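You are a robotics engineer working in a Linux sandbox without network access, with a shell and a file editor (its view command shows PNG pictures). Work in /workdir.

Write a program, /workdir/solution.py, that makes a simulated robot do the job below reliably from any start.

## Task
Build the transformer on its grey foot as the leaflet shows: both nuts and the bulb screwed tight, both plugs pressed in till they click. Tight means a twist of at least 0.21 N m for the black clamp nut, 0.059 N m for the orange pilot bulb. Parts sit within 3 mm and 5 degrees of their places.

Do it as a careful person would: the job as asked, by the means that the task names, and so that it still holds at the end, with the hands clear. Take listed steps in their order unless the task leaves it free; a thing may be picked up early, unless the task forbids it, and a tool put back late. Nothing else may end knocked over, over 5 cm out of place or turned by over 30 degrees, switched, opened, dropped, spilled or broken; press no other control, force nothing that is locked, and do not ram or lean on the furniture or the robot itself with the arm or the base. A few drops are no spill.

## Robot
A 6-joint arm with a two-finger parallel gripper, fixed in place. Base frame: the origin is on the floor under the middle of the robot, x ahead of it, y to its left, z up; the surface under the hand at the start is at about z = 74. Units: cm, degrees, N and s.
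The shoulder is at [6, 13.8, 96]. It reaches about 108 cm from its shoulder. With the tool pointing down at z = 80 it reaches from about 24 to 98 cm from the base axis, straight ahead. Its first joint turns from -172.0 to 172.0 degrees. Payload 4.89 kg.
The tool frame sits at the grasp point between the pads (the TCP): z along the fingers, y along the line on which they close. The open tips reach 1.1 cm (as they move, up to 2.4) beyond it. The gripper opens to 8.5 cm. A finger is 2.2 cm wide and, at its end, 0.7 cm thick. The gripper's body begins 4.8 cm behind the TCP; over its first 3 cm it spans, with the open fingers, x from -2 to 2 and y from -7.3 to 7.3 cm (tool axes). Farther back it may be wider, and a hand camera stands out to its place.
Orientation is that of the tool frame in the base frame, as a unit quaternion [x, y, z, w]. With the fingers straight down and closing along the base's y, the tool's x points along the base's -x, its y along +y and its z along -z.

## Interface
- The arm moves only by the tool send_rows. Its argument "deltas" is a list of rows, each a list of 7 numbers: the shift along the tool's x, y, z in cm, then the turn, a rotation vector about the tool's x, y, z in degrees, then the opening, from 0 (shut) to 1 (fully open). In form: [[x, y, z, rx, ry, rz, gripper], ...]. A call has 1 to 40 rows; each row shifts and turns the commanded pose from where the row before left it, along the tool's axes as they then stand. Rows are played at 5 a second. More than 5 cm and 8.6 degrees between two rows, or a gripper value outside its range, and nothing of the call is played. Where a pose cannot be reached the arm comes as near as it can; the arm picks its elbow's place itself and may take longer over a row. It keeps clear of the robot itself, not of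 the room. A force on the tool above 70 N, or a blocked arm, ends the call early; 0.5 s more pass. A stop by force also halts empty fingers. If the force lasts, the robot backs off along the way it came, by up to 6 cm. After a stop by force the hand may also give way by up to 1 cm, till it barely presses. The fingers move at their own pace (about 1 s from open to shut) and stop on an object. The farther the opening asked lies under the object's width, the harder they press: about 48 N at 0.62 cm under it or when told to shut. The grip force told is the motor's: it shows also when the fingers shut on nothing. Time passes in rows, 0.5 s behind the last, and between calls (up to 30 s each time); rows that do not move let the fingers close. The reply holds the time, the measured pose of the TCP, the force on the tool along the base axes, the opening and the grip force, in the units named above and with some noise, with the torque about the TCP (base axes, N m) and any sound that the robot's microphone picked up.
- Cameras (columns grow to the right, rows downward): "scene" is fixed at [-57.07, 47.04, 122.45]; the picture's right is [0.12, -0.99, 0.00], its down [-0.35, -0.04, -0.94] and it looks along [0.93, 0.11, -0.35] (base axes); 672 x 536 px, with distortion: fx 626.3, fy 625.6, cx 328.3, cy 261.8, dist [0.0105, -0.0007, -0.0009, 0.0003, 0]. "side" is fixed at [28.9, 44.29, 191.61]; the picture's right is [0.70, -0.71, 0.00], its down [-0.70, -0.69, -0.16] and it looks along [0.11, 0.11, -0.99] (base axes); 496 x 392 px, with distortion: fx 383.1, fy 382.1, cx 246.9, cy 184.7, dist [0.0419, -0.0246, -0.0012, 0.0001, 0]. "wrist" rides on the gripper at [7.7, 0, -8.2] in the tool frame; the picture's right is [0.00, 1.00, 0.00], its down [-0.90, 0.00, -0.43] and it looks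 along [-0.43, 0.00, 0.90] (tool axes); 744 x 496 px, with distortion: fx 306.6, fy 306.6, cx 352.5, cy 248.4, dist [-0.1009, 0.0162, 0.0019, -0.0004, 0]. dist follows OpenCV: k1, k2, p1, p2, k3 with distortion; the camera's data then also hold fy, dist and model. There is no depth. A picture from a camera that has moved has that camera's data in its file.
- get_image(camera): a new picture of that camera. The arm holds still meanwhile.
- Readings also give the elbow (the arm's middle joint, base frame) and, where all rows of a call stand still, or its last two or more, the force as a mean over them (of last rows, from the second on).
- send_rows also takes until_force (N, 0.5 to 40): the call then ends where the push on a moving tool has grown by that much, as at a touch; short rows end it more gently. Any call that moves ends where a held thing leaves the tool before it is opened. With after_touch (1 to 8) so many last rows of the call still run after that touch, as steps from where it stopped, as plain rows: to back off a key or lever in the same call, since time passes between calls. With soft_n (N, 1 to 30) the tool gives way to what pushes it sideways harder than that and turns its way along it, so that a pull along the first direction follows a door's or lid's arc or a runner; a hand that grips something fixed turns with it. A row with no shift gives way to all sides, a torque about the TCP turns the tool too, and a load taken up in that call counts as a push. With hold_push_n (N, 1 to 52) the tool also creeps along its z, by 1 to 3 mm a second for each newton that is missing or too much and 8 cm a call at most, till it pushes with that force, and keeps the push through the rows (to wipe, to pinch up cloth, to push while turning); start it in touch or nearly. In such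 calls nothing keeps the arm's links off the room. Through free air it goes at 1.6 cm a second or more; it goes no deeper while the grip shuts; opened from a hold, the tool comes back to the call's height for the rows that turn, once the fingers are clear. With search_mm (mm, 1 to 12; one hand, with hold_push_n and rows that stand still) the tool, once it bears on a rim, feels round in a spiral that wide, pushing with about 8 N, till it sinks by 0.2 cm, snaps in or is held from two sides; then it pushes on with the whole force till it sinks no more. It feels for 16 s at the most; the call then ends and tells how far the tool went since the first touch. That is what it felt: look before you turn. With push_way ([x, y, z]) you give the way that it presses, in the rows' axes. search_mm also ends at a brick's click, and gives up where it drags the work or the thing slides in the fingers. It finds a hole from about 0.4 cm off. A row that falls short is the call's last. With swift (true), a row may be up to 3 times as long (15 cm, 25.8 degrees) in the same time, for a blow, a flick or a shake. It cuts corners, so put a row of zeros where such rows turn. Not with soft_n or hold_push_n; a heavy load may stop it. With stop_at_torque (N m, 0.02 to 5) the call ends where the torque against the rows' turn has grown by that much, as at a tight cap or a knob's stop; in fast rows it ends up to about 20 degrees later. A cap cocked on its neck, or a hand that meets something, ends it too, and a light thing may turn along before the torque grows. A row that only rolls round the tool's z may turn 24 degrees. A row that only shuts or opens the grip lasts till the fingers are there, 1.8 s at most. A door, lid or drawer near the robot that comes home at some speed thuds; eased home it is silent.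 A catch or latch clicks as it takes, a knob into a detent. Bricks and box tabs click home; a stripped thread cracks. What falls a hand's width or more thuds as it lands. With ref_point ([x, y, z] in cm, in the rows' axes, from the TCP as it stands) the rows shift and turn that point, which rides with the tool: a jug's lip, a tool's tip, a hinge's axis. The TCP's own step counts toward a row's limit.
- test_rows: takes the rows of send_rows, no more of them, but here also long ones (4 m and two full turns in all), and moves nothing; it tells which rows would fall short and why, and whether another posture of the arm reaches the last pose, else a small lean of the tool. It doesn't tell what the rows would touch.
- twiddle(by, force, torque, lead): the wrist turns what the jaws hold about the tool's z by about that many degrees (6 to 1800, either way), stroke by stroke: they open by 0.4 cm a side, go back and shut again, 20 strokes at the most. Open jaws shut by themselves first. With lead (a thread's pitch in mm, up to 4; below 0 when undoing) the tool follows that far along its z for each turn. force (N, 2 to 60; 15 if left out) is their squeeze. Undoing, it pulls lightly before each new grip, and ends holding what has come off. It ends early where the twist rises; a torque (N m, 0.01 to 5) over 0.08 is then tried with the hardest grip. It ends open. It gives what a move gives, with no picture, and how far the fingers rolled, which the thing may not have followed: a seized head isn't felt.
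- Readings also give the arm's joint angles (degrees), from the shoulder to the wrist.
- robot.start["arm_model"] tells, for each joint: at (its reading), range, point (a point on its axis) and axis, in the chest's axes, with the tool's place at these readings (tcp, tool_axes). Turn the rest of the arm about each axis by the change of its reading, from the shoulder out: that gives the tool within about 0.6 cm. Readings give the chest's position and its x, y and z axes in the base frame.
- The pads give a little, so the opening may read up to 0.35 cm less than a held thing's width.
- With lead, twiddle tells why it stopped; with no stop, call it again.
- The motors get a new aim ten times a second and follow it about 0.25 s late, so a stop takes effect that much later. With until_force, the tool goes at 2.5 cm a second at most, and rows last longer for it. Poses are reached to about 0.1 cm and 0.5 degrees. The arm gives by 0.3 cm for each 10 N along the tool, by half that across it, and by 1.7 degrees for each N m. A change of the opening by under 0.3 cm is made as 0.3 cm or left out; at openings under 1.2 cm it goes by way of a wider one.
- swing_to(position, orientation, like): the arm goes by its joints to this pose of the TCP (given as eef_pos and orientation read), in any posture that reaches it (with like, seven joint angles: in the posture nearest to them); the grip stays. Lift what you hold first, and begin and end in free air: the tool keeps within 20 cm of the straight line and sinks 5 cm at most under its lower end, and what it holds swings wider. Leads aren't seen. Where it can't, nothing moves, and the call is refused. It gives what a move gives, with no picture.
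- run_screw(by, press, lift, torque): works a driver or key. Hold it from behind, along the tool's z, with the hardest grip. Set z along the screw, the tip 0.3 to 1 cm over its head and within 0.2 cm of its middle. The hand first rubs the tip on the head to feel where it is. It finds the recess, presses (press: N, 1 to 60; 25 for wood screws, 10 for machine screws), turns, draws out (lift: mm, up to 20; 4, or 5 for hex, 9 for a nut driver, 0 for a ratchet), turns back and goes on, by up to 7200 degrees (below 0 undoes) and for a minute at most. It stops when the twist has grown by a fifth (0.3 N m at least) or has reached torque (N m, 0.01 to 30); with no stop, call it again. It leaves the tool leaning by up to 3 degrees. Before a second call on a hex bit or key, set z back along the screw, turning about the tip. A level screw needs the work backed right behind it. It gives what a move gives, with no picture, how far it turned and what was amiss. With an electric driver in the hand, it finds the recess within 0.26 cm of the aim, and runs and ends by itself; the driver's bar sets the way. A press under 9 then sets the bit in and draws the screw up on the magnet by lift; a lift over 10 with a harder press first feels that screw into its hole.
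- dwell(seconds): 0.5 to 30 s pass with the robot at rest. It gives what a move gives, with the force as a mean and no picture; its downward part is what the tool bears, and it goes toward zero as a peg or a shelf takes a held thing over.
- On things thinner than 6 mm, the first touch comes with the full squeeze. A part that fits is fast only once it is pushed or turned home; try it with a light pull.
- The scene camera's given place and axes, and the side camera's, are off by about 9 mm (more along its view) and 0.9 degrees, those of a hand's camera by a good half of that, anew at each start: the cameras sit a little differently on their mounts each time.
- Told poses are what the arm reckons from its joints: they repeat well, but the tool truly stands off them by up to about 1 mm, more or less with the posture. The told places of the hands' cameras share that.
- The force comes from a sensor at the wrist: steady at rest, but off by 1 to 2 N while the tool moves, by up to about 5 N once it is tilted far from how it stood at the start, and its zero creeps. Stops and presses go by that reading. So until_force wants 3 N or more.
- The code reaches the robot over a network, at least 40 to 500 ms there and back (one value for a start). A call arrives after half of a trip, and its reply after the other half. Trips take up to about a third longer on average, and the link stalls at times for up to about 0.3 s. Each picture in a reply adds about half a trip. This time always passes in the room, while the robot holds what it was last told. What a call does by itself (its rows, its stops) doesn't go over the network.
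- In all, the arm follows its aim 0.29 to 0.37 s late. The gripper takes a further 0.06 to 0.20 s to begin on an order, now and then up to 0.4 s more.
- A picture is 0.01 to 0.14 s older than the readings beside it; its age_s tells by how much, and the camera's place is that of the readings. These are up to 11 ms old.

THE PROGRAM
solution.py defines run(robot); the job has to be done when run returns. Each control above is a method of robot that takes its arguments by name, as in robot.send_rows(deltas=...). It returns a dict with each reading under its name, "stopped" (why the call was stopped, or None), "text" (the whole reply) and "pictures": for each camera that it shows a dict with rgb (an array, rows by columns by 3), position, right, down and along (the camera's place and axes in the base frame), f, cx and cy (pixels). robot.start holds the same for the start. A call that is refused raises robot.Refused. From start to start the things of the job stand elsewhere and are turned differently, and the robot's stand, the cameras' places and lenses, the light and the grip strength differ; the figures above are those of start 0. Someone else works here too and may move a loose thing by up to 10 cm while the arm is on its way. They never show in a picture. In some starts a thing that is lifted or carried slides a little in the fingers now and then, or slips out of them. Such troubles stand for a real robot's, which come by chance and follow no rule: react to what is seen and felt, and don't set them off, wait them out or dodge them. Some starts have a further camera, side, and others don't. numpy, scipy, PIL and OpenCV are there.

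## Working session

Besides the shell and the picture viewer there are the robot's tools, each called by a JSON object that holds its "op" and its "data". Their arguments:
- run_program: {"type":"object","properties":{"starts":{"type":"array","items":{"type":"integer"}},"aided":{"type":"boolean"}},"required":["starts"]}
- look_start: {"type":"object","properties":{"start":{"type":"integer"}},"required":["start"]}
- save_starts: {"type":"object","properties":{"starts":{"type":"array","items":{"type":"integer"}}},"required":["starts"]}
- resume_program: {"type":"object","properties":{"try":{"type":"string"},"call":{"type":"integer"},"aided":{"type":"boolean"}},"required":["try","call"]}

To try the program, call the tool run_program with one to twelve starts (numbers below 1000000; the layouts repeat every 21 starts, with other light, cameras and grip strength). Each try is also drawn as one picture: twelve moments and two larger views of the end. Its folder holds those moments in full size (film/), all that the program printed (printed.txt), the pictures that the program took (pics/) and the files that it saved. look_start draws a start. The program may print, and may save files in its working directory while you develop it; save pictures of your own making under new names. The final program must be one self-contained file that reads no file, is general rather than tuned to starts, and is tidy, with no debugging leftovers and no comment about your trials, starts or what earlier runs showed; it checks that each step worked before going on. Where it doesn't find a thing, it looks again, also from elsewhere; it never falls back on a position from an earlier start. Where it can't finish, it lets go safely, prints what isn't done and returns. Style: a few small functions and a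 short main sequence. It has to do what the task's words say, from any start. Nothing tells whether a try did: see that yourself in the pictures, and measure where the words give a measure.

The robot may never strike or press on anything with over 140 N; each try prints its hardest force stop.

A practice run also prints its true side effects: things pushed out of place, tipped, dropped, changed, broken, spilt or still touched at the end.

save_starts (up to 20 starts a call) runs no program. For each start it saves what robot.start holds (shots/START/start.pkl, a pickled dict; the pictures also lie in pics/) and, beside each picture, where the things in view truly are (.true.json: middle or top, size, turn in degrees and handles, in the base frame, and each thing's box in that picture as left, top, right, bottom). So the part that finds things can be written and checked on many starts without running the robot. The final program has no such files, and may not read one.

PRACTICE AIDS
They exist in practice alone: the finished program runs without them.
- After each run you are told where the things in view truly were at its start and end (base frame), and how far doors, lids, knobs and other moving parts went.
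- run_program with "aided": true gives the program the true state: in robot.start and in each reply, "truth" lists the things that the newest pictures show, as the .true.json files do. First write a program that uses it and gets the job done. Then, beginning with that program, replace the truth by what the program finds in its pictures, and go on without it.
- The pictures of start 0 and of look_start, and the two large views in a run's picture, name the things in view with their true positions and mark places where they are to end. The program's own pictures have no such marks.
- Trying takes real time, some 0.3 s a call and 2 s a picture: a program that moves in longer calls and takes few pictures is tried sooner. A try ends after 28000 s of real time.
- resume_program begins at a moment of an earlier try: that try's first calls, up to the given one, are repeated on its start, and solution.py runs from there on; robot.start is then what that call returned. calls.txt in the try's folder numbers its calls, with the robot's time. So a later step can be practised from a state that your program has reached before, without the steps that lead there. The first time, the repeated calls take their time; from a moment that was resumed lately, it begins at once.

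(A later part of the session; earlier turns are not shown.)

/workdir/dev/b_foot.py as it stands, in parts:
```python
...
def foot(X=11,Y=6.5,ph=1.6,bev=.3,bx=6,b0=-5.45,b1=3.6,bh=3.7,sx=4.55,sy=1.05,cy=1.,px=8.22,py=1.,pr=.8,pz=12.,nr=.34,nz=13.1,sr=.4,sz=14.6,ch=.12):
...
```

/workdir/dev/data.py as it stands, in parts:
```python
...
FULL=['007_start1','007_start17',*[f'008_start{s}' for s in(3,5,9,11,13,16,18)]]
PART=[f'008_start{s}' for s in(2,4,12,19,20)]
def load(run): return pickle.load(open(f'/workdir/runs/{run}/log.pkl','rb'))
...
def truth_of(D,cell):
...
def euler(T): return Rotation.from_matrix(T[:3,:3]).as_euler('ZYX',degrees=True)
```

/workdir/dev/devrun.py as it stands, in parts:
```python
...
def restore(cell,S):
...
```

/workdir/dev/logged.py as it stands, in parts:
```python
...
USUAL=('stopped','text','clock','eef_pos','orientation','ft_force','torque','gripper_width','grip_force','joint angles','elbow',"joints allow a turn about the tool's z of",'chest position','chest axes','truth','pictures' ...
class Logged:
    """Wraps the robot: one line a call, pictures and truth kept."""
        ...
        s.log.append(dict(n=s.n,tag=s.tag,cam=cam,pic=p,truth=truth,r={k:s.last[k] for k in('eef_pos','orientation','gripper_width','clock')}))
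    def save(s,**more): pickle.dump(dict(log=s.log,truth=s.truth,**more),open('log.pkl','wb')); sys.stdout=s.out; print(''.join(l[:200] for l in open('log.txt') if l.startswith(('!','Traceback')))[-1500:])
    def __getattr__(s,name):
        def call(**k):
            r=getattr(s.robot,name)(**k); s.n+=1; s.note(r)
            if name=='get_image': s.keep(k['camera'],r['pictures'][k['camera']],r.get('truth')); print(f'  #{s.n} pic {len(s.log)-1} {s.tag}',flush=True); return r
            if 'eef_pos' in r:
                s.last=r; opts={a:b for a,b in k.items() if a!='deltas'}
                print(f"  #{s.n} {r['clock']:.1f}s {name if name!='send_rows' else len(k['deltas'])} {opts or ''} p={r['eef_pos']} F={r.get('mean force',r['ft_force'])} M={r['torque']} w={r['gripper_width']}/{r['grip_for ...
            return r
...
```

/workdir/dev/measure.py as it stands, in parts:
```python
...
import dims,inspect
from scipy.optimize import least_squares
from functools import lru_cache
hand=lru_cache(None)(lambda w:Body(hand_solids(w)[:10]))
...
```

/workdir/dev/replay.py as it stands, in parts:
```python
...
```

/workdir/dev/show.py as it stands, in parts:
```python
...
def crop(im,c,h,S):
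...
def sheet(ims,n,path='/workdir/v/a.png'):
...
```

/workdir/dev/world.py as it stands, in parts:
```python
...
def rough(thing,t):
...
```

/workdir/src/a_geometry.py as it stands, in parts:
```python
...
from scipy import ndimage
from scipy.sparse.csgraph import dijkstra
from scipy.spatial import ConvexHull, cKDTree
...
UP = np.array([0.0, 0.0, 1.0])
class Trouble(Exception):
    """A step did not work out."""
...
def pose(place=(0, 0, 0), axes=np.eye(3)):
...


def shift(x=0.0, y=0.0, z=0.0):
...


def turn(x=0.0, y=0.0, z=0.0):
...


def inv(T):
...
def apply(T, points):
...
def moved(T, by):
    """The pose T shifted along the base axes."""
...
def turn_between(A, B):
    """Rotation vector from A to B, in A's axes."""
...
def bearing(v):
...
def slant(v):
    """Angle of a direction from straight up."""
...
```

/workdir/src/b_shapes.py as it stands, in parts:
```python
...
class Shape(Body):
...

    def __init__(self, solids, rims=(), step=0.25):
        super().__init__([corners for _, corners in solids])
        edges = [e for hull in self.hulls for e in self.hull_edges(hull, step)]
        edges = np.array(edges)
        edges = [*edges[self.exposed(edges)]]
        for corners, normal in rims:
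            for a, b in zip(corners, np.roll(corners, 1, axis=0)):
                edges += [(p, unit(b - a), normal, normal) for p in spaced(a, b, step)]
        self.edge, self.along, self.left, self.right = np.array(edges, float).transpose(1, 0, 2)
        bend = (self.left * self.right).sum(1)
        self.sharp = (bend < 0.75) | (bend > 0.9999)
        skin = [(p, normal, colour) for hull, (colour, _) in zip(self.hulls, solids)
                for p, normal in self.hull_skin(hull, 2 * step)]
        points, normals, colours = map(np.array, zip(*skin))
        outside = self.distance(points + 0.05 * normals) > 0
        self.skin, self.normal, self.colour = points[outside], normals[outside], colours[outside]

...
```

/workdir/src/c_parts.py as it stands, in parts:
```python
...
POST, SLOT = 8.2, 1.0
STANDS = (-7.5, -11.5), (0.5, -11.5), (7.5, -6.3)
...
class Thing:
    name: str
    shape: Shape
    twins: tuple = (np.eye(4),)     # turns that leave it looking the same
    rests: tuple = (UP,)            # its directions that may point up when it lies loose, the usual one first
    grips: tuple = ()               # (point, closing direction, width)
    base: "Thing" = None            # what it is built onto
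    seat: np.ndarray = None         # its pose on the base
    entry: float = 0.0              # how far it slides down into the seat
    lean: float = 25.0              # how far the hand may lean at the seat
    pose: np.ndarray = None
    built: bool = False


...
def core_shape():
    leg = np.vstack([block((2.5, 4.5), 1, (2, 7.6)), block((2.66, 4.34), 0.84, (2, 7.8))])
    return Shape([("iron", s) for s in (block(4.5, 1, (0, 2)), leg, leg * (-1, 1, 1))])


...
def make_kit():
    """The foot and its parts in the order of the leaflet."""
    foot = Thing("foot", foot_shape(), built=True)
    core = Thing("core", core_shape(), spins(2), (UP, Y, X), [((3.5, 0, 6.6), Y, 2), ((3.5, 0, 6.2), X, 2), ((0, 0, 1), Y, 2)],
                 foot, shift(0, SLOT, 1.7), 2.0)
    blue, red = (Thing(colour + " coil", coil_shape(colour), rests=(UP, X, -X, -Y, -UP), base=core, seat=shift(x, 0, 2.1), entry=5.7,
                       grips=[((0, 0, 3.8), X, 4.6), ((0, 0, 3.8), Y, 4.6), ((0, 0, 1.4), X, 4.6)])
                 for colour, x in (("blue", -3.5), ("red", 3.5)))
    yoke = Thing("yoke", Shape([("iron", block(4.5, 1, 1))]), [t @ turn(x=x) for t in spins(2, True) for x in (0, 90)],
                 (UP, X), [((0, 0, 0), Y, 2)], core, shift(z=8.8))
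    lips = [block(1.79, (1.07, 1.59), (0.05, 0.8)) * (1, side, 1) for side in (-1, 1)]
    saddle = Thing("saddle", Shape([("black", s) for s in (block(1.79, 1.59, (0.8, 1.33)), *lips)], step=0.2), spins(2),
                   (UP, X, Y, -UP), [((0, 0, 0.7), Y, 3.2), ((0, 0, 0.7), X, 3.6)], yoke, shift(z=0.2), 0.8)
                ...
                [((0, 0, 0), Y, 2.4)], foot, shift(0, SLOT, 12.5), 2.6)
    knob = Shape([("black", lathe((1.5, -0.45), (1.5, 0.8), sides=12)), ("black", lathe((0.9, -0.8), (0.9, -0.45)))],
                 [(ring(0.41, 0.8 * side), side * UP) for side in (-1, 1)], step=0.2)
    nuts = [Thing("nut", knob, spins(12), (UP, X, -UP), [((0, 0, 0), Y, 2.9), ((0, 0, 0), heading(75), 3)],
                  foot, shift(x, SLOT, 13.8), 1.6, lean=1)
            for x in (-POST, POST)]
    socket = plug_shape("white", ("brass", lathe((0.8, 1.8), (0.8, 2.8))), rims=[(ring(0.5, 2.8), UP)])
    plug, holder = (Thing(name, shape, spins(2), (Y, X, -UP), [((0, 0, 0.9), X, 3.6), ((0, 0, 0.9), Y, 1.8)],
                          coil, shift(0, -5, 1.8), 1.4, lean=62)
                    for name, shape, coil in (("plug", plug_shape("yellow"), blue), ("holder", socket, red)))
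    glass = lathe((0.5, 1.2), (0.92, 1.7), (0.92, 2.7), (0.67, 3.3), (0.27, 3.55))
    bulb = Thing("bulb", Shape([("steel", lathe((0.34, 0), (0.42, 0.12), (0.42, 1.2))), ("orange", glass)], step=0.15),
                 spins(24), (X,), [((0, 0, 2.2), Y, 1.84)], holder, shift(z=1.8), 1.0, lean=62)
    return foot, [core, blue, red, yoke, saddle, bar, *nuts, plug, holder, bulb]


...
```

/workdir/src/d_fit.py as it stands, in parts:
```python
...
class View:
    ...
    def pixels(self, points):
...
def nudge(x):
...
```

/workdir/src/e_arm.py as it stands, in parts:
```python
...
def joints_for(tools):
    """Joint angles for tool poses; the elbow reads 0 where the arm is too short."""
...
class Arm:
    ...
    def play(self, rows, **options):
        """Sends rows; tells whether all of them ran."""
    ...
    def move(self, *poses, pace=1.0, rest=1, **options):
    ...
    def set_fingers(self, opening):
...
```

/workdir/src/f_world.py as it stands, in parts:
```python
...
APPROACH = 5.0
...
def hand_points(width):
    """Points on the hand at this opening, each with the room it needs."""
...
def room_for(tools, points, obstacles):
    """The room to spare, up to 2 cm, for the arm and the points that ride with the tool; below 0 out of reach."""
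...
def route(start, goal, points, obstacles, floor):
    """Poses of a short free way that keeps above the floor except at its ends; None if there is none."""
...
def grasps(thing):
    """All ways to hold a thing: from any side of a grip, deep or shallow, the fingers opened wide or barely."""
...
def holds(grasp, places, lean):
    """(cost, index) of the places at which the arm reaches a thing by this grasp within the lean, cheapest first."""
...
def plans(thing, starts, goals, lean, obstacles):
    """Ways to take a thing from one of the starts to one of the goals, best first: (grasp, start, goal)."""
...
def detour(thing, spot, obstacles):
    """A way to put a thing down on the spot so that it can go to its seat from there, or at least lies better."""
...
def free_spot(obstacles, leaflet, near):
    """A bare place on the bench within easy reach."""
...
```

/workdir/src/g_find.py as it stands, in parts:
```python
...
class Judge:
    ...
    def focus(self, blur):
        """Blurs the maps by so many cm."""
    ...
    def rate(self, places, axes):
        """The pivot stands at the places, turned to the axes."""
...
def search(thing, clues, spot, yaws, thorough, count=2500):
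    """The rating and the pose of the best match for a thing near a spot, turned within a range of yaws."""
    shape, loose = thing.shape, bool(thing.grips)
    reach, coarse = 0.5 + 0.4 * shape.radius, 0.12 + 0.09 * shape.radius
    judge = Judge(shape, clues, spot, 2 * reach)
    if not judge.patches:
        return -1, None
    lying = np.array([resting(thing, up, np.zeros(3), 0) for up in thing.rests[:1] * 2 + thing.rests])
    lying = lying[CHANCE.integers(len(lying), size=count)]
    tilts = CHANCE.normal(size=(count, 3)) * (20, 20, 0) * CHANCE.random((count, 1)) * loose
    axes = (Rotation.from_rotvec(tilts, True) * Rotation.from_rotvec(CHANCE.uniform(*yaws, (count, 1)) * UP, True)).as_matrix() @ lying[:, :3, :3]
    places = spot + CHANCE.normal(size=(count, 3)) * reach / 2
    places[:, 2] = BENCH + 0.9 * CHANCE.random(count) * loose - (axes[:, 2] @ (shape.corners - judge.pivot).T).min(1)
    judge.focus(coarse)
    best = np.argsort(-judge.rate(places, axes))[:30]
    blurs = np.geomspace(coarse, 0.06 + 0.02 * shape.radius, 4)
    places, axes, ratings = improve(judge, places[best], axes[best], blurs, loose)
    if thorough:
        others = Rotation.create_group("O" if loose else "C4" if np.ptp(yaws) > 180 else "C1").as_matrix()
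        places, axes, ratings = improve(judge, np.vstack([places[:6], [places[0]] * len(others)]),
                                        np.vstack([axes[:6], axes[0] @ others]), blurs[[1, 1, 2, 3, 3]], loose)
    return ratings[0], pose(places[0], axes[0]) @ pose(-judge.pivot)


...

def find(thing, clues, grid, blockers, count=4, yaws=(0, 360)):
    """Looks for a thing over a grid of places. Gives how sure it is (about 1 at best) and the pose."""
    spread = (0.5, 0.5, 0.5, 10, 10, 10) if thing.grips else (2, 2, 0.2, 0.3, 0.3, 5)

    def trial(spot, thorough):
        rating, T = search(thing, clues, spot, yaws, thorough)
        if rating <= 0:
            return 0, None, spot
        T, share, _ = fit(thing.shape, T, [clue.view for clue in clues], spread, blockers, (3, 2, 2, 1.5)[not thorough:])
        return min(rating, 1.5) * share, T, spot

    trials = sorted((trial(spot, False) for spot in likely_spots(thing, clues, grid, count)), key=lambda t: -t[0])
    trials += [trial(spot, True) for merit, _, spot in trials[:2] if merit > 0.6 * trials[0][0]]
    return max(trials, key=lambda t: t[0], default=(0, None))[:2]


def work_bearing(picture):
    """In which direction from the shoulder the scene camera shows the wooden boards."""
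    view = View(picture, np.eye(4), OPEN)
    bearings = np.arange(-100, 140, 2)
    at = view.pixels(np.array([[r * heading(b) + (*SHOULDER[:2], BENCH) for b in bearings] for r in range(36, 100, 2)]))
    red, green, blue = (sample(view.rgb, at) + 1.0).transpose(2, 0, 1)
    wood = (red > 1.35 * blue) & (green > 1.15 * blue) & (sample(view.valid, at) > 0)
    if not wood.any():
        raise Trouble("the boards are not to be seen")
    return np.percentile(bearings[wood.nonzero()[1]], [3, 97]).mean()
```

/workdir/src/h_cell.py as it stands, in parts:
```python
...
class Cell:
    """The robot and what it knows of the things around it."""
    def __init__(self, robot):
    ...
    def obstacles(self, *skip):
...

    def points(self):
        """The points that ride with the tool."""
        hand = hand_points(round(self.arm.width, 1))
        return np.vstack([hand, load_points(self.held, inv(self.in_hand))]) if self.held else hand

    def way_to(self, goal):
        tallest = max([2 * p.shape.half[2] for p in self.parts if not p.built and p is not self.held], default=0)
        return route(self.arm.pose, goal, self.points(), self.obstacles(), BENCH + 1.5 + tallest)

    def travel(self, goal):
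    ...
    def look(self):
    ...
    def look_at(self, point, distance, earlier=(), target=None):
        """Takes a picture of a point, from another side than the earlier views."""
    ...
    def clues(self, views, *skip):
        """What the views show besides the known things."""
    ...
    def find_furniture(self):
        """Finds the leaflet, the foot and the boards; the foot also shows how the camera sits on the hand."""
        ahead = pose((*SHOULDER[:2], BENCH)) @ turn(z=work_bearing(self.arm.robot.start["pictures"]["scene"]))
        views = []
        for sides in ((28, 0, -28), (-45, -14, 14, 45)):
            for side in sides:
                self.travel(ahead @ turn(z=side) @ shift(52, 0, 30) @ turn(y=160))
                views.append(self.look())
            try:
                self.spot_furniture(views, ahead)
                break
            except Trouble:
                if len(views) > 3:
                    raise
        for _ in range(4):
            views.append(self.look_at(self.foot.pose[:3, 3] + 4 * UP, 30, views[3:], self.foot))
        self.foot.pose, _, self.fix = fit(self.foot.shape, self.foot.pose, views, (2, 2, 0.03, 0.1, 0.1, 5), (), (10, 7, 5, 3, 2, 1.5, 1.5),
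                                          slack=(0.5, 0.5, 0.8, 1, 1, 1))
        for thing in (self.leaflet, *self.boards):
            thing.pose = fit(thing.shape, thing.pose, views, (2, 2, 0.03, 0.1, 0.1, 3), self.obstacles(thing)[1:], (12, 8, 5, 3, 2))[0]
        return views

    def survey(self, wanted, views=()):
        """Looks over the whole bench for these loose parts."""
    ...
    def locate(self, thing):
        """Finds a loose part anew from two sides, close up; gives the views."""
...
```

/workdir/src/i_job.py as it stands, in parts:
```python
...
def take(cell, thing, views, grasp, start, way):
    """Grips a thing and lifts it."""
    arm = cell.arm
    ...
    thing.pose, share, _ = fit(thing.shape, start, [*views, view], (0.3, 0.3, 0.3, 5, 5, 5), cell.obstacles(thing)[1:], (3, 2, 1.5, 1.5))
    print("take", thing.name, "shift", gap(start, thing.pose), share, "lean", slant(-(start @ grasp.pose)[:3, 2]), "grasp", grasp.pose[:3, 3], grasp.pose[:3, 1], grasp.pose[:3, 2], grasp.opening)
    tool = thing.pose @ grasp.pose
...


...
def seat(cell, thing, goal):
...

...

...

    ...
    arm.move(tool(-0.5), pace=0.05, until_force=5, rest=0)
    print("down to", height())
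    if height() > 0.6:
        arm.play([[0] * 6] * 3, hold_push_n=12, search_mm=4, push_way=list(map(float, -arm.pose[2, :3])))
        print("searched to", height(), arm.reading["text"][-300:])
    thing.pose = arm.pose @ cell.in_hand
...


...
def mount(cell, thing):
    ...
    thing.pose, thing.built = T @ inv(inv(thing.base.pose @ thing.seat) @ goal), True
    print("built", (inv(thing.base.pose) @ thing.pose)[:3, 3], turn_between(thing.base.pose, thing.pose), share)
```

View /workdir/v/a.png

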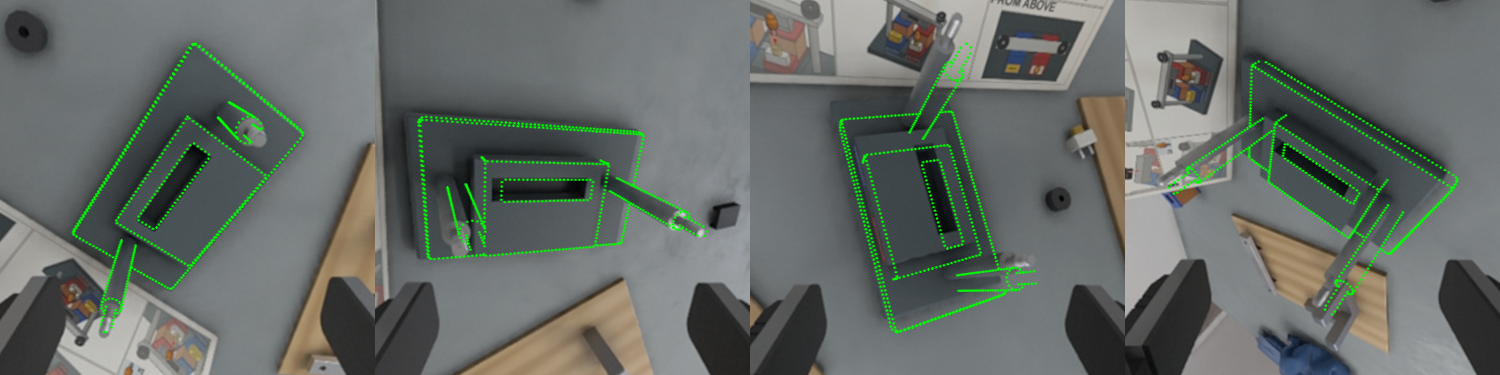

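```bash
cd /workdir && python - <<'E'
p='src/b_shapes.py'; s=open(p).read()
s=s.replace("def __init__(self, solids, rims=(), step=0.25):","def __init__(self, solids, rims=(), step=0.25, crease=53):")
s=s.replace("(bend < 0.75)","(bend < np.cos(np.radians(crease)))")
open(p,'w').write(s)
p='src/c_parts.py'; s=open(p).read()
s=s.replace("leg, leg * (-1, 1, 1))])","leg, leg * (-1, 1, 1))], crease=35)")
open(p,'w').write(s)
p='src/a_geometry.py'; s=open(p).read()
s=s.replace("from scipy.sparse","from scipy.optimize import least_squares\nfrom scipy.sparse")
open(p,'w').write(s)
p='src/g_find.py'; s=open(p).read()
s=s.replace('''

def work_bearing''','''

def calibrate(foot, clues):
    """Tells from views of the foot how the camera is off its told place. Gives the foot's pose, the edge share and that."""
    shape, views, seen = foot.shape, [clue.view for clue in clues], []
    for clue in clues:
        T = search(foot, [clue], apply(foot.pose, shape.middle), bearing(foot.pose[:3, 0]) + np.array([-10, 10]), True)[1]
        T, share, _ = fit(shape, foot.pose if T is None else T, [clue.view], (1, 1, 1, 2, 2, 3), (), (7, 5, 3, 2))
        seen.append((share ** 2, clue.view.pixels(apply(T, shape.corners[::8]))))

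    def misses(x):
        corners = apply(foot.pose @ shift(*x[6:8]) @ turn(z=x[8]), shape.corners[::8])
        return np.ravel([weight * (view.pixels(apply(view.pose @ inv(view.pose @ nudge(x[:6])), corners)) - at)
                         for view, (weight, at) in zip(views, seen)])

    x = least_squares(lambda x: np.r_[misses(x), x], np.zeros(9), loss="soft_l1").x
    for view in views:
        view.pose = view.pose @ nudge(x[:6])
    T, share, fix = fit(shape, foot.pose @ shift(*x[6:8]) @ turn(z=x[8]), views, (1, 1, 0.02, 0.05, 0.05, 3), (), (4, 3, 2, 1.5, 1.5),
                        slack=(0.5, 0.5, 0.8, 1, 1, 1))
    return T, share, nudge(x[:6]) @ fix


def work_bearing''')
open(p,'w').write(s)
p='src/h_cell.py'; s=open(p).read()
i=s.index("        for _ in range(4):\n            views.append(self.look_at(self.foot"); j=s.index("        for thing in (self.leaflet, *self.boards):")
s=s[:i]+'''        close = []
        for distances in ((30, 30, 30, 22, 22), (36, 26, 26)):
            for distance in distances:
                close.append(self.look_at(self.foot.pose[:3, 3] + 4 * UP, distance, close[-3:], self.foot))
            self.foot.pose, share, fix = calibrate(self.foot, self.clues(close, self.foot)[0])
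            self.fix = self.fix @ fix
            for view in views:
                view.pose = view.pose @ fix
            if share > 0.55:
                break
        else:
            raise Trouble("the views of the foot do not agree")
        views += close
'''+s[j:]
open(p,'w').write(s)
E
cd dev && cat > t_cal.py <<'E'
from replay import *
rng=np.random.default_rng(0)
for run in ['010_start18']+FULL+PART:
    cell=Cell(Fake); D=load(run); tr=truth_of(D,cell); V=[view(l) for l in D['log'] if l['cam']=='wrist'][4:8]; t0=time.time()
    for th in (cell.foot,cell.leaflet): th.pose=rough(th,tr[th])
    T0=cell.foot.pose; cell.foot.pose=T0@shift(*rng.normal(size=2))@turn(z=rng.normal()*3)
    T,q,fix=calibrate(cell.foot,cell.clues(V,cell.foot)[0])
    print(run[4:].ljust(8),T[:3,3]-T0[:3,3],turn_between(T0,T)[2].round(1),round(q,2),fix[:3,3],turn_between(np.eye(4),fix),'%.0fs'%(time.time()-t0))
E
OMP_NUM_THREADS=1 python t_cal.py
```

```text
start18  [ 0.03 -0.08  0.09] 0.0 0.77 [-0.61  0.5   1.27] [-0.12  0.61 -0.32] 3s
start1   [-0.04  0.08  0.09] 0.2 0.83 [-0.29  0.34 -0.42] [ 0.04 -0.15  0.16] 2s
start17  [-0.11 -0.03  0.08] 0.5 0.87 [ 0.15  0.04 -0.13] [ 0.03 -0.48 -0.4 ] 2s
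start3   [-0.04 -0.1   0.07] 0.3 0.85 [-0.37  0.22 -0.28] [-0.52 -0.07 -0.05] 2s
start5   [-0.06  0.02  0.02] -0.6 0.79 [ 0.18  0.23 -0.38] [-0.2   0.25  0.37] 2s
start9   [-0.08  0.13  0.03] 0.6 0.79 [-0.34  0.2   0.37] [0.12 0.26 0.47] 2s
start11  [-0.01  0.02  0.12] 0.4 0.88 [-0.14  0.5  -0.46] [ 0.46 -0.36 -0.22] 2s
start13  [ 0.04 -0.07  0.03] 0.0 0.9 [ 0.12  0.29 -1.34] [ 0.42  0.41 -0.55] 2s
start16  [-0.03  0.08  0.06] -0.3 0.79 [0.37 0.21 0.34] [ 0.03 -0.25 -0.55] 2s
start18  [ 0.03 -0.08  0.1 ] 0.0 0.76 [-0.57  0.49  1.27] [-0.16  0.54 -0.31] 2s
start2   [-0.01  0.09  0.02] -0.0 0.77 [-0.13 -0.05 -0.13] [ 0.44 -0.49 -0.27] 2s
start4   [-0.11 -0.1   0.04] -0.0 0.83 [ 0.01  0.03 -1.4 ] [-0.24  0.15  0.62] 2s
start12  [-0.    0.01  0.07] -0.1 0.84 [ 0.39 -0.07 -0.05] [-0.01 -0.03  0.08] 2s
start19  [-0.    0.02  0.05] 0.0 0.79 [-0.32 -0.13  0.13] [-0.49  0.47  0.07] 2s
start20  [ 0.04 -0.06  0.04] 0.2 0.81 [-0.05 -0.2  -0.38] [-0.39 -0.39 -0.42] 2s
```

```bash
cd /workdir && sed -i 's/views, (1, 1, 0.02, 0.05, 0.05, 3)/views, (1, 1, 0.08, 0.05, 0.05, 3)/' src/g_find.py && python - <<'E'
p='dev/logged.py'; s=open(p).read()
i=s.index("                s.last=r;"); j=s.index("            return r\n        return call")
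s=s[:i]+'''                s.last=r; opts=' '.join(f'{a}={b}' for a,b in k.items() if a not in('deltas','push_way'))
                f=lambda v,n=2:' '.join(f'{x:.{n}f}' for x in v)
                print(f"  #{s.n} {r['clock']:.0f}s {name if name!='send_rows' else len(k['deltas'])} {opts} p={f(r['eef_pos'])} F={f(r.get('mean force',r['ft_force']),1)} M={f(r['torque'])} w={r['gripper_width']}/{r['grip_force']:.0f}",(r['stopped'] or '').split(';')[0].replace('the force on the tool changed by as much as was asked','touch'),{a:b for a,b in r.items() if a not in USUAL and not a.startswith('stopped')} or '',flush=True)
'''+s[j:]
open(p,'w').write(s)
E
cat > dev/lg.sh <<'E'
#!/bin/bash
# lg.sh run from [to]: the log without pictures and plain moves
f=$(ls -d /workdir/runs/$1*/log.txt | tail -1)
sed -n "/$2/,${3:+/}${3:-\$}${3:+/}p" $f | grep -v ' pic ' | grep -vE "^  #[0-9]+ [0-9]+s [0-9]+  p=[^{]*/[0-9]+  $" | sed 's/np.float64//g' | cut -c1-${W:-230}
E
chmod +x dev/lg.sh; sed -i 's/, arm.reading\["text"\]\[-300:\])/)/; s/gap(start, thing.pose), share, "lean", slant(-(start @ grasp.pose)\[:3, 2\])/np.array(gap(start, thing.pose)), round(share, 2), "lean", slant(-(start @ grasp.pose)[:3, 2]).round()/; s/print("down to", height())/print("down to", height().round(2))/; s/turn_between(thing.base.pose, thing.pose), share)/turn_between(thing.base.pose, thing.pose), round(share, 2))/' src/i_job.py
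```

```text
(no output)
```

{"op": "run_program", "data": {"starts": [18], "aided": true}}

```text
start 18: the program ran to its end; ended at 129 s after 58 calls; force stops 0; side effects: none; picture: runs/011_start18/film.png
truly, at the start (base frame, cm): transformer foot middle [70.4, 11.0, 81.3], turned -176.0 degrees; iron core middle [56.6, 33.6, 78.8], turned -51.0 degrees; blue coil middle [96.3, 40.0, 76.6], turned 52.0 degrees; red coil middle [48.9, -40.8, 77.2], turned -79.0 degrees; iron yoke middle [57.0, 44.9, 75.9], turned -144.0 degrees; rubber saddle middle [41.7, 13.1, 74.7], turned -168.0 degrees; clamp bar middle [73.2, 47.5, 76.2], turned -59.0 degrees; black clamp nut middle [73.8, -39.1, 75.7], turned 157.0 degrees; black clamp nut middle [68.1, -7.1, 74.8], turned -12.0 degrees; yellow link plug middle [77.8, -44.8, 74.9], turned 161.0 degrees; white bulb holder middle [75.5, -13.8, 74.9], turned 104.0 degrees; orange pilot bulb middle [60.6, -28.6, 75.8], turned -86.0 degrees; left transformer parts board middle [62.9, 41.3, 74.8], turned -59.0 degrees; transformer leaflet middle [93.1, 7.0, 87.3], turned -90.0 degrees
truly, at the end (base frame, cm): transformer foot middle [70.4, 11.0, 81.3], turned -176.0 degrees; iron core middle [70.4, 9.9, 79.7], turned 4.0 degrees; blue coil middle [96.3, 40.0, 76.6], turned 52.0 degrees; red coil middle [48.9, -40.8, 77.2], turned -79.0 degrees; iron yoke middle [57.0, 44.9, 75.9], turned -144.0 degrees; rubber saddle middle [41.7, 13.1, 74.7], turned -168.0 degrees; clamp bar middle [73.2, 47.5, 76.2], turned -59.0 degrees; black clamp nut middle [73.8, -39.1, 75.7], turned 157.0 degrees; black clamp nut middle [68.1, -7.1, 74.8], turned -12.0 degrees; yellow link plug middle [77.8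, -44.8, 74.9], turned 161.0 degrees; white bulb holder middle [75.5, -13.8, 74.9], turned 104.0 degrees; orange pilot bulb middle [60.6, -28.6, 75.8], turned -86.0 degrees; left transformer parts board middle [62.9, 41.3, 74.8], turned -59.0 degrees; transformer leaflet middle [93.1, 7.0, 87.3], turned -90.0 degrees
Traceback (most recent call last):
```

```bash
cd /workdir && dev/lg.sh 011 '== core'
```

```text
== core 32
take core shift [0.01 0.03] 0.84 lean 0.0 grasp [3.5 0.  7.9] [ 0. -1.  0.] [-0.  0. -1.] 3.6
  #41 102s 3 until_force=8 p=54.43 36.21 82.87 F=-0.2 -0.3 0.2 M=0.08 -0.06 0.01 w=3.57/0  
sight held [ 0.05 -0.16  0.  ] [-0.05  0.13  0.42] 0.79
      base [-0.03 -0.01  0.  ] [-0.06 -0.04  0.  ] 0.66
sight held [-0.03  0.02 -0.27] [-0.18 -1.42  0.03] 0.76
      base [-0.01  0.03 -0.  ] [ 0.01 -0.04  0.06] 0.66
sight held [ 0.01 -0.01  0.09] [ 0.05  0.64 -0.02] 0.75
      base [-0.01 -0.02 -0.  ] [ 0.   -0.13 -0.05] 0.64
  #51 117s 13 until_force=5 p=67.09 9.74 83.89 F=0.5 0.5 -5.2 M=0.03 0.00 -0.01 w=1.99/38 stopped in row 12: touch 
down to 0.27
seat [-0.02  1.03  1.97]
built [0.09 1.06 1.81] [ 0.06 -0.32  0.01] 0.78
== blue coil 54
Traceback (most recent call last):
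  File "/workdir/dev/devrun.py", line 14, in run
    mount(cell,p)
    ~~~~~^^^^^^^^
  File "/workdir/src/i_job.py", line 83, in mount
    grasp, start, goal, way = choose(cell, thing)
                              ~~~~~~^^^^^^^^^^^^^
  File "/workdir/src/i_job.py", line 14, in choose
    raise Trouble(f"no way to take the {thing.name}")
a_geometry.Trouble: no way to take the blue coil
```

```bash
cd /workdir/dev && cat > /tmp/t.py <<'E'
import sys; sys.path.insert(0,'/workdir/dev')
from replay import *
from devrun import *
D=load('011_start18'); cell=Cell(Fake); restore(cell,D['states'][54]); cell.arm.reading=D['log'][-1]['r']
th=cell.parts[1]; print(th.pose[:3,3],euler(th.pose),apply(inv(cell.leaflet.pose),th.pose[:3,3]),cell.leaflet.pose[:3,3],euler(cell.leaflet.pose))
obs=cell.obstacles(th)
for g,s,goal in itertools.islice(plans(th,[th.pose],[th.base.pose@th.seat],th.lean,obs),8):
    T=s@g.pose@shift(z=-5); print(g.pose[:3,3],g.pose[:3,2],g.opening,joints_for(T),room_for(T[None],cell.points(),cell.obstacles()),cell.way_to(T) is not None)
E
OMP_NUM_THREADS=1 python /tmp/t.py
```

```text
[94.89 41.08 74.05] [52.25  0.03 -0.2 ] [-34.14   1.49  -0.1 ] [93.4   6.94 74.11] [-90.01   0.08  -0.12]
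```

```bash
cd /workdir/dev && cat >> /tmp/t.py <<'E'
goal=th.base.pose@th.seat; import collections; cnt=collections.Counter()
for g in grasps(th):
    a=holds(g,th.pose[None],62); b=holds(g,goal[None],25)
    if not(a and b): continue
    r=[]
    for T in (th.pose,goal):
        tool=T@g.pose; near=np.array([tool@shift(z=-k) for k in (0,2,5)]); car=np.array([tool,moved(tool,UP*(2.5+th.entry*(T is goal)))])
        r+=[room_for(near,hand_points(g.opening),obs).min(),room_for(car,hand_points(g.width),obs).min()]
    cnt[(tuple(g.pose[:3,1].round()),tuple(g.pose[:3,2].round(2)),tuple(np.array(r).round(1).clip(-1,0)))]+=1
for k,v in list(cnt.items())[:14]: print(*np.array(k[:2]),np.array(k[2]),v)
E
OMP_NUM_THREADS=1 python /tmp/t.py
```

```text
[94.89 41.08 74.05] [52.25  0.03 -0.2 ] [-34.14   1.49  -0.1 ] [93.4   6.94 74.11] [-90.01   0.08  -0.12]
[ 0. -1.  0.] [ 0.26  0.   -0.97] [ 0.   0.  -0.5 -0.5] 2
[ 0. -1.  0.] [ 0.26  0.   -0.97] [ 0.   0.  -0.4 -0.4] 2
[ 0. -1.  0.] [ 0.38  0.   -0.92] [ 0.   0.  -0.7 -0.7] 4
[ 0. -1.  0.] [ 0.38  0.   -0.92] [ 0.   0.  -0.6 -0.6] 6
[ 0. -1.  0.] [ 0.38  0.   -0.92] [ 0.   0.  -0.4 -0.4] 4
[ 0. -1.  0.] [ 0.38  0.   -0.92] [ 0.   0.  -0.6 -0.3] 2
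```

```bash
cd /workdir && python - <<'E'
p='src/c_parts.py'; s=open(p).read()
s=s.replace("shift(0, SLOT, 1.7), 2.0)","shift(0, SLOT, 1.8), 1.9)")
s=s.replace('''    pose: np.ndarray = None
''','''    stands: tuple = ()              # its poses in the wooden stands of the right board
    pose: np.ndarray = None
''')
s=s.replace("coil, shift(0, -5, 1.8), 1.4, lean=62)","coil, shift(0, -5, 1.8), 1.4, 62, [shift(*at, 2.5) for at in STANDS[:2]])")
s=s.replace("holder, shift(z=1.8), 1.0, lean=62)","holder, shift(z=1.8), 1.2, 62, [shift(*STANDS[2], 1.35)])")
open(p,'w').write(s)
p='src/g_find.py'; s=open(p).read()
s=s.replace("def find(thing, clues, grid, blockers, count=4, yaws=(0, 360)):","def find(thing, clues, grid, blockers, count=4, yaws=(0, 360)):")
s=s.replace('''    judge.focus(coarse)
    best = np.argsort(-judge.rate(places, axes))[:30]
''','''    judge.focus(coarse)
    best = np.argsort(-judge.rate(places, axes))[:30]
    if thing.pose is not None and np.linalg.norm(apply(thing.pose, judge.pivot) - spot) < 2 * reach:
        places[best[-1]], axes[best[-1]] = apply(thing.pose, judge.pivot), thing.pose[:3, :3]
''')
open(p,'w').write(s)
E
cat > src/i_job.py <<'E'
from h_cell import *

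# ---------------------------------------------------------------- the steps of the job


@dataclass
class Plan:
    grasp: Grasp
    start: np.ndarray
    goal: np.ndarray
    base: Thing             # what the thing is set into; None for the bare bench
    way: list               # to the start


def choose(cell, thing):
    """The best plan that the arm can carry out: straight to the seat, or else to where the thing can be gripped anew."""
    obstacles, board = cell.obstacles(thing), cell.boards[1]
    direct = plans(thing, [thing.pose], [thing.base.pose @ thing.seat], thing.lean, obstacles)
    if thing.stands:
        other = board, plans(thing, [thing.pose], [board.pose @ T for T in thing.stands], 62, obstacles)
    else:
        other = None, detour(thing, free_spot(obstacles, cell.leaflet.pose, thing.pose[:3, 3]), obstacles)
    for base, options in ((thing.base, direct), other):
        for grasp, start, goal in itertools.islice(options, 10):
            way = cell.way_to(start @ grasp.pose @ shift(z=-APPROACH), grasp.opening)
            if way:
                return Plan(grasp, start, goal, base, way)
    raise Trouble(f"no way to take the {thing.name}")


def sight_held(cell, thing, view, guess):
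    """Where the held thing shows in the hand, and the share of its edges that were found."""
    tool = view.tool
    T, share, _ = fit(thing.shape, tool @ guess, [view], (0.1, 0.02, 0.1, 0.3, 2, 0.3), cell.obstacles()[1:], (6, 4, 3, 2, 1.5), tool[:3, :3])
    T = inv(tool) @ T
    print("   held", T[:3, 3] - guess[:3, 3], turn_between(np.eye(4), T @ inv(guess)), round(share, 2))
    return T, share


def take(cell, thing, views, plan):
    """Grips a thing and lifts it."""
    arm, grasp = cell.arm, plan.grasp
    arm.set_fingers(grasp.opening)
    arm.go(*plan.way, rest=2)
    view = cell.look()
    thing.pose, share, _ = fit(thing.shape, plan.start, [*views, view], (0.3, 0.3, 0.3, 5, 5, 5), cell.obstacles(thing)[1:], (3, 2, 1.5, 1.5))
    print("take", thing.name, "shift", np.array(gap(plan.start, thing.pose)), round(share, 2), "lean", slant(-(plan.start @ grasp.pose)[:3, 2]).round(), "grasp", grasp.pose[:3, 3], grasp.pose[:3, 1], grasp.pose[:3, 2], round(grasp.opening, 1), plan.base and plan.base.name)
    tool = thing.pose @ grasp.pose
    arm.go(tool @ shift(z=-3), rest=2)
    arm.go(tool, until_force=8, rest=2)
    cell.in_hand = inv(grasp.pose)
    print("   off", (inv(tool) @ arm.pose)[:3, 3], turn_between(tool, arm.pose))
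    arm.set_fingers(0)
    if abs(arm.width - grasp.width + 0.15) > 0.35:
        raise Trouble(f"the fingers missed the {thing.name}")
    cell.held = thing
    sight_held(cell, thing, cell.look(), cell.in_hand)
    arm.go(moved(arm.pose, 4 * UP), pace=0.3)


def sight(cell, thing, base):
    """One picture of the held thing over its base; corrects the pose of both."""
    view = cell.look()
    sight_held(cell, thing, view, cell.in_hand)
    others = cell.obstacles(base)[1:] + [(thing.shape, view.tool @ cell.in_hand)]
    B, share, _ = fit(base.shape, base.pose, [view], (0.1, 0.1, 0.01, 0.05, 0.05, 1.5), others, (4, 3, 2, 1.5))
    print("      base", B[:3, 3] - base.pose[:3, 3], turn_between(base.pose, B), round(share, 2))
    base.pose = B


def seat(cell, thing, plan):
    """Sets the held thing into its seat."""
    arm, base = cell.arm, plan.base
    on_base = inv(base.pose) @ plan.goal

    def tool(height):
        return moved(base.pose @ on_base, height * UP) @ inv(cell.in_hand)

    def height():
        return (arm.pose @ cell.in_hand)[2, 3] - (base.pose @ on_base)[2, 3]

    cell.travel(tool(thing.entry + 2))
    for above in (0.7, 0.3):
        sight(cell, thing, base)
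        arm.go(tool(thing.entry + above), pace=0.3, rest=2)
    arm.move(tool(-0.5), pace=0.05, until_force=7, rest=0)
    print("down to", height().round(2))
    if height() > 0.7 * thing.entry + 0.2:
        arm.play([[0] * 6] * 3, hold_push_n=12, search_mm=4, push_way=list(map(float, -arm.pose[2, :3])))
        print("searched to", height())
    thing.pose = arm.pose @ cell.in_hand
    print("seat", (inv(base.pose) @ thing.pose)[:3, 3])


def put_down(cell, thing, goal):
    arm, tool = cell.arm, goal @ inv(cell.in_hand)
    cell.travel(moved(tool, 2 * UP))
    arm.move(moved(tool, -UP), pace=0.08, until_force=5, rest=0)
    thing.pose = arm.pose @ cell.in_hand


def let_go(cell, opening):
    arm = cell.arm
    arm.set_fingers(opening)
    cell.held = None
    arm.go(arm.pose @ shift(z=-APPROACH), pace=0.4, rest=2)


def bring(cell, thing):
    """Takes a loose part and holds it in its seat; gives the plan."""
    for _ in range(3):
        views = cell.locate(thing)
        plan = choose(cell, thing)
        take(cell, thing, views, plan)
        if plan.base:
            seat(cell, thing, plan)
        else:
            put_down(cell, thing, plan.goal)
        if plan.base is thing.base:
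            return plan
        let_go(cell, plan.grasp.opening)


def finish(cell, thing, plan):
    let_go(cell, plan.grasp.opening)
    T, share, _ = fit(thing.shape, thing.pose, [cell.look()], (0.2, 0.2, 0.1, 1, 1, 3), cell.obstacles(thing)[1:])
    thing.pose, thing.built = min((T @ twin for twin in thing.twins), key=lambda T: gap(T, thing.base.pose @ thing.seat)[1]), True
    print("built", (inv(thing.base.pose) @ thing.pose)[:3, 3], turn_between(thing.base.pose, thing.pose), round(share, 2))


def mount(cell, thing):
    finish(cell, thing, bring(cell, thing))
E
python - <<'E'
p='/workdir/src/h_cell.py'; s=open(p).read()
s=s.replace('''    def points(self):
        """The points that ride with the tool."""
        hand = hand_points(round(self.arm.width, 1))''','''    def points(self, opening=None):
        """The points that ride with the tool."""
        hand = hand_points(round(opening or self.arm.width, 1))''')
s=s.replace("def way_to(self, goal):","def way_to(self, goal, opening=None):").replace("route(self.arm.pose, goal, self.points(),","route(self.arm.pose, goal, self.points(opening),")
open(p,'w').write(s)
E
cat > dev/devrun.py <<'E'
import sys,traceback; sys.path.insert(0,'/workdir/dev')
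from logged import *
from i_job import *
def state(cell): return dict(fix=cell.fix,poses=[(t.pose,t.built) for t in (cell.foot,*cell.parts,cell.leaflet,*cell.boards)],in_hand=cell.in_hand,held=cell.held and cell.parts.index(cell.held),opening=cell.arm.opening)
def restore(cell,S):
    cell.fix=S['fix']; cell.in_hand=S.get('in_hand'); cell.held=None if S.get('held') is None else cell.parts[S['held']]; cell.arm.opening=S.get('opening',8.5)
    for t,(p,b) in zip((cell.foot,*cell.parts,cell.leaflet,*cell.boards),S['poses']): t.pose,t.built=p,b
def run(robot):
    import cfg
    robot=Logged(robot); cell=Cell(robot); states={}
    def mark(name): robot.tag=name; states[robot.n]=state(cell); print('==',name,robot.n)
    try:
        if robot.start['clock']>1:
            restore(cell,load(cfg.RESUME[0])['states'][cfg.RESUME[1]]); robot.n=cfg.RESUME[1]
        else: cell.survey(cell.parts,cell.find_furniture())
        cfg.job(cell,mark)
        mark('end')
    except Exception as e: traceback.print_exc(file=sys.stdout); print('!',repr(e))
    robot.save(states=states)
E
cat > dev/cfg.py <<'E'
from i_job import *
RESUME=('011_start18',54)
def job(cell,mark):
    for p in cell.parts[:6]:
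        if not p.built: mark(p.name); mount(cell,p)
    mark('nut'); bring(cell,cell.parts[6])
E
sed -i "s/if l.startswith(('!','Traceback'))/if l.startswith('!')/" dev/logged.py; sed -n '52,56p' runs/011_start18/calls.txt | cut -c1-150
```

```text
52 118.2 s send_rows
53 119.9 s send_rows
54 120.0 s get_image
55 124.7 s send_rows
56 124.8 s get_image
```

{"op": "resume_program", "data": {"try": "runs/011_start18", "call": 54, "aided": true}}

```text
start 18: the program ran to its end; ended at 373 s after 140 calls; force stops 0; side effects: trafo nut1 is still touched; picture: runs/012_start18/film.png
truly, at the start (base frame, cm): transformer foot middle [70.4, 11.0, 81.3], turned -176.0 degrees; iron core middle [56.6, 33.6, 78.8], turned -51.0 degrees; blue coil middle [96.3, 40.0, 76.6], turned 52.0 degrees; red coil middle [48.9, -40.8, 77.2], turned -79.0 degrees; iron yoke middle [57.0, 44.9, 75.9], turned -144.0 degrees; rubber saddle middle [41.7, 13.1, 74.7], turned -168.0 degrees; clamp bar middle [73.2, 47.5, 76.2], turned -59.0 degrees; black clamp nut middle [73.8, -39.1, 75.7], turned 157.0 degrees; black clamp nut middle [68.1, -7.1, 74.8], turned -12.0 degrees; yellow link plug middle [77.8, -44.8, 74.9], turned 161.0 degrees; white bulb holder middle [75.5, -13.8, 74.9], turned 104.0 degrees; orange pilot bulb middle [60.6, -28.6, 75.8], turned -86.0 degrees; left transformer parts board middle [62.9, 41.3, 74.8], turned -59.0 degrees; transformer leaflet middle [93.1, 7.0, 87.3], turned -90.0 degrees
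truly, at the end (base frame, cm): transformer foot middle [70.4, 11.0, 81.3], turned -176.0 degrees; iron core middle [70.5, 10.0, 79.7], turned 4.0 degrees; blue coil middle [73.8, 12.1, 80.4], turned -176.0 degrees; red coil middle [66.8, 11.6, 80.4], turned -176.0 degrees; iron yoke middle [70.5, 9.7, 84.6], turned -176.0 degrees; rubber saddle middle [70.3, 9.7, 85.5], turned -176.0 degrees; clamp bar middle [70.5, 9.9, 87.7], turned 4.0 degrees; black clamp nut middle [73.8, -39.1, 75.7], turned 157.0 degrees; black clamp nut middle [78.6, 10.5, 89.0], turned -69.0 degrees; yellow link plug middle [77.8, -44.8, 74.9], turned 161.0 degrees; white bulb holder middle [75.5, -13.8, 74.9], turned 104.0 degrees; orange pilot bulb middle [60.6, -28.6, 75.8], turned -86.0 degrees; transformer leaflet middle [93.1, 7.0, 87.3], turned -90.0 degrees; left transformer parts board middle [62.9, 41.3, 74.8], turned -59.0 degrees; right transformer parts board middle [66.6, -28.8, 75.2], turned -88.0 degrees
```

```bash
cd /workdir && dev/lg.sh 012 '== blue'
```

```text
== blue coil 54
take blue coil shift [0.01 0.21] 0.79 lean 23.0 grasp [-0.4   0.    4.77] [ 0. -1.  0.] [ 0.38  0.   -0.92] 6.2 None
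  #63 144s 3 until_force=8 p=94.56 40.81 78.79 F=-0.1 1.0 0.6 M=-0.18 -0.01 -0.01 w=6.15/0  
   off [-0.   -0.03  0.01] [ 0.33  0.24 -0.05]
   held [-0.09  0.06 -0.11] [-0.02 -1.71 -0.2 ] 0.68
  #68 157s 9 until_force=5 p=48.75 -5.02 78.81 F=-1.1 -0.5 -2.9 M=0.04 -0.13 -0.08 w=4.51/38 stopped in row 9: touch 
take blue coil shift [0.02 0.4 ] 0.87 lean 0.0 grasp [0.   0.   4.85] [ 0. -1.  0.] [-0.  0. -1.] 6.2 core
  #79 174s 3 until_force=8 p=48.45 -4.91 78.95 F=-0.5 -0.2 0.3 M=0.05 -0.07 0.01 w=6.15/0  
   off [-0.02 -0.03 -0.05] [-0.11  0.19 -0.07]
   held [-0.02 -0.04  0.04] [ 0.03 -0.18  0.19] 0.84
   held [ 0.   -0.08  0.03] [0.12 0.24 0.09] 0.74
      base [0.03 0.02 0.  ] [ 0.01 -0.    0.03] 0.89
   held [ 0.01 -0.07  0.07] [0.14 0.26 0.13] 0.72
      base [0.01 0.   0.  ] [ 0.   -0.   -0.02] 0.89
  #88 191s 29 until_force=7 p=73.95 10.16 82.74 F=1.4 -0.3 3.2 M=0.40 -0.31 -0.03 w=4.47/37  
down to -0.13
seat [-3.52 -0.06  1.97]
built [-3.48  0.01  1.97] [0.02 0.79 0.03] 0.81
== red coil 91
take red coil shift [0.03 0.57] 0.83 lean 8.0 grasp [0.   0.   4.85] [ 0. -1.  0.] [-0.  0. -1.] 6.2 core
  #100 219s 3 until_force=8 p=50.53 -40.50 79.79 F=-0.1 -0.1 0.4 M=0.00 0.00 0.03 w=6.15/0  
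   off [ 0.03  0.04 -0.01] [ 0.21  0.14 -0.04]
   held [-0.04 -0.01  0.01] [-0.22  0.36 -0.02] 0.9
   held [-0.22 -0.06 -0.06] [-0.11 -2.91  0.01] 0.61
      base [ 0.01  0.01 -0.  ] [-0.    0.   -0.19] 0.79
   held [-0.23 -0.08 -0.05] [-0.03 -3.07 -0.1 ] 0.58
      base [-0.01 -0.01  0.  ] [0.   0.   0.14] 0.6
  #109 237s 29 until_force=7 p=66.88 9.65 82.73 F=-1.9 1.6 2.4 M=-0.13 -0.20 -0.04 w=4.47/38  
down to -0.2
seat [ 3.59 -0.03  1.9 ]
built [3.45 0.08 1.92] [0.01 0.68 0.16] 0.83
== yoke 112
take yoke shift [0.04 0.29] 0.89 lean 1.0 grasp [0.  0.  1.7] [ 0. -1.  0.] [-0.  0. -1.] 3.6 core
  #121 257s 3 until_force=8 p=57.10 44.87 77.52 F=-0.2 -0.1 0.4 M=0.02 -0.04 0.03 w=3.57/0  
   off [-0.09 -0.01  0.02] [ 0.15 -0.11 -0.  ]
   held [ 0.02 -0.06 -0.02] [-0.19 -0.49 -0.03] 0.63
   held [ 0.02 -0.06 -0.1 ] [-0.2  -0.16 -0.19] 0.59
      base [ 0.01 -0.01 -0.  ] [0.   0.   0.28] 0.65
   held [ 0.06 -0.05 -0.09] [-0.17 -0.1  -0.53] 0.59
      base [ 0.    0.01 -0.  ] [-0.    0.   -0.13] 0.72
  #130 268s 4 until_force=7 p=70.55 9.86 86.24 F=-1.3 -0.1 2.6 M=-0.01 -0.25 0.00 w=1.99/38  
down to -0.22
seat [-0.06  0.03  8.58]
built [0.07 0.12 8.78] [-0.4  -0.03 -0.27] 0.87
== saddle 133
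take saddle shift [0.03 0.74] 0.88 lean 1.0 grasp [-0.    0.    2.62] [0. 1. 0.] [ 0.  0. -1.] 4.8 yoke
  #142 286s 3 until_force=8 p=41.76 13.03 76.73 F=-0.4 -0.1 0.5 M=-0.01 -0.05 0.02 w=4.83/0  
   off [ 0.03 -0.01 -0.03] [-0.15 -0.03 -0.22]
   held [-0.05 -0.03  0.11] [ 0.04  0.28 -0.17] 0.72
   held [ 0.02 -0.03 -0.03] [ 0.04  3.36 -0.17] 0.68
      base [ 0.02 -0.02  0.  ] [ 0.   -0.    0.05] 0.83
   held [ 0.04 -0.02 -0.02] [-0.01  3.29 -0.09] 0.69
      base [0.   0.01 0.  ] [-0.   -0.   -0.08] 0.86
  #151 297s 7 until_force=7 p=70.41 9.73 87.59 F=0.2 -0.2 0.9 M=0.05 -0.05 0.00 w=3.09/38 stopped in row 7: touch 
down to 0.03
seat [ 0.07 -0.    0.23]
built [0.1  0.1  0.19] [ 0.24  0.65 -0.02] 0.88
== bar 154
take bar shift [0.01 0.07] 0.86 lean 2.0 grasp [ 0.    0.   -2.38] [ 0. -1.  0.] [0. 0. 1.] 4.0 foot
  #163 318s 3 until_force=8 p=73.19 47.36 78.63 F=-0.6 0.1 -0.0 M=-0.04 -0.07 0.02 w=3.97/0  
   off [-0.02 -0.02 -0.01] [0.01 0.1  0.04]
   held [-0.02 -0.01  0.02] [-0.01 -0.1  -0.  ] 0.89
   held [-0.04 -0.06  0.04] [-0.07 -0.25  0.1 ] 0.86
      base [ 0.05  0.   -0.  ] [-0.    0.   -0.13] 0.61
   held [-0.01 -0.09  0.04] [-0.09 -0.36  0.05] 0.86
      base [ 0.03 -0.01 -0.  ] [ 0.    0.   -0.01] 0.5
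  #172 331s 15 until_force=7 p=70.57 9.98 90.19 F=-1.3 0.6 0.0 M=0.07 -0.16 0.07 w=2.39/38 stopped in row 11: touch 
down to 1.16
seat [-0.03  0.9  13.66]
built [-0.01  1.08 13.69] [-0.37 -0.05  0.12] 0.92
== nut 175
take nut shift [0.04 0.33] 0.83 lean 1.0 grasp [-0.    0.    1.65] [0. 1. 0.] [ 0.  0. -1.] 4.5 foot
  #184 351s 3 until_force=8 p=68.08 -7.27 76.51 F=-0.5 -0.0 0.2 M=0.03 -0.05 0.01 w=4.51/0  
   off [ 0.06 -0.    0.02] [ 0.41  0.03 -0.17]
   held [-0.14 -0.06  0.06] [-0.08  0.82  0.03] 0.63
   held [-0.24 -0.06  0.05] [-0.1   0.72  0.05] 0.77
      base [-0.02  0.02 -0.  ] [0.01 0.   0.23] 0.54
   held [-0.18 -0.05  0.05] [-0.07  0.98  0.02] 0.77
      base [-0.04 -0.    0.  ] [ 0.   -0.   -0.14] 0.51
  #193 362s 11 until_force=7 p=78.67 10.44 91.16 F=-0.5 -0.1 0.8 M=0.01 -0.11 0.00 w=2.88/38 stopped in row 5: touch 
down to 1.59
  #194 373s 3 hold_push_n=12 search_mm=4 p=78.49 10.49 90.73 F=-0.7 -0.3 7.7 M=0.00 -0.03 0.00 w=2.83/38 stopped in row 3: it sank and bears again, or is held from two sides {'the tool went since the first touch': [-0.17, 0.05, -0
searched to 1.1567828696865519
seat [-8.01  0.94 14.96]
== end 194
```

```bash
cd /workdir/dev && ls ../runs/012_start18/film | tail -4; cat > /tmp/t.py <<'E'
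import sys; sys.path.insert(0,'/workdir/dev')
from replay import *
from devrun import *
D=load('012_start18'); cell=Cell(Fake); S=D['states'][194]; restore(cell,S); L={l['n']:l for l in D['log']}
F=cell.foot.pose; ims=[]
ns=[n for n in L if 166<=n<=194]; print(ns)
for n in [ns[0],ns[2],ns[-2]]:
    v=view(L[n],S['fix']); ims.append(cv2.resize(gam(v.rgb[60:460,112:712]),(500,333),interpolation=cv2.INTER_AREA))
for n in [ns[0],ns[2],ns[-2]]:
    v=view(L[n],S['fix']); at=min((v.pixels(apply(F,(x,1,13.5))) for x in(-8.2,8.2)),key=lambda a:np.linalg.norm(a-(392,268))); ims.append(gam(crop(v.rgb,at,60,500))[80:413])
sheet(ims,3)
E
OMP_NUM_THREADS=1 python /tmp/t.py
```

```text
08_237s.png
09_280s.png
10_331s.png
11_373s.png
[168, 170, 175, 177, 179, 182, 186, 189, 191]
```

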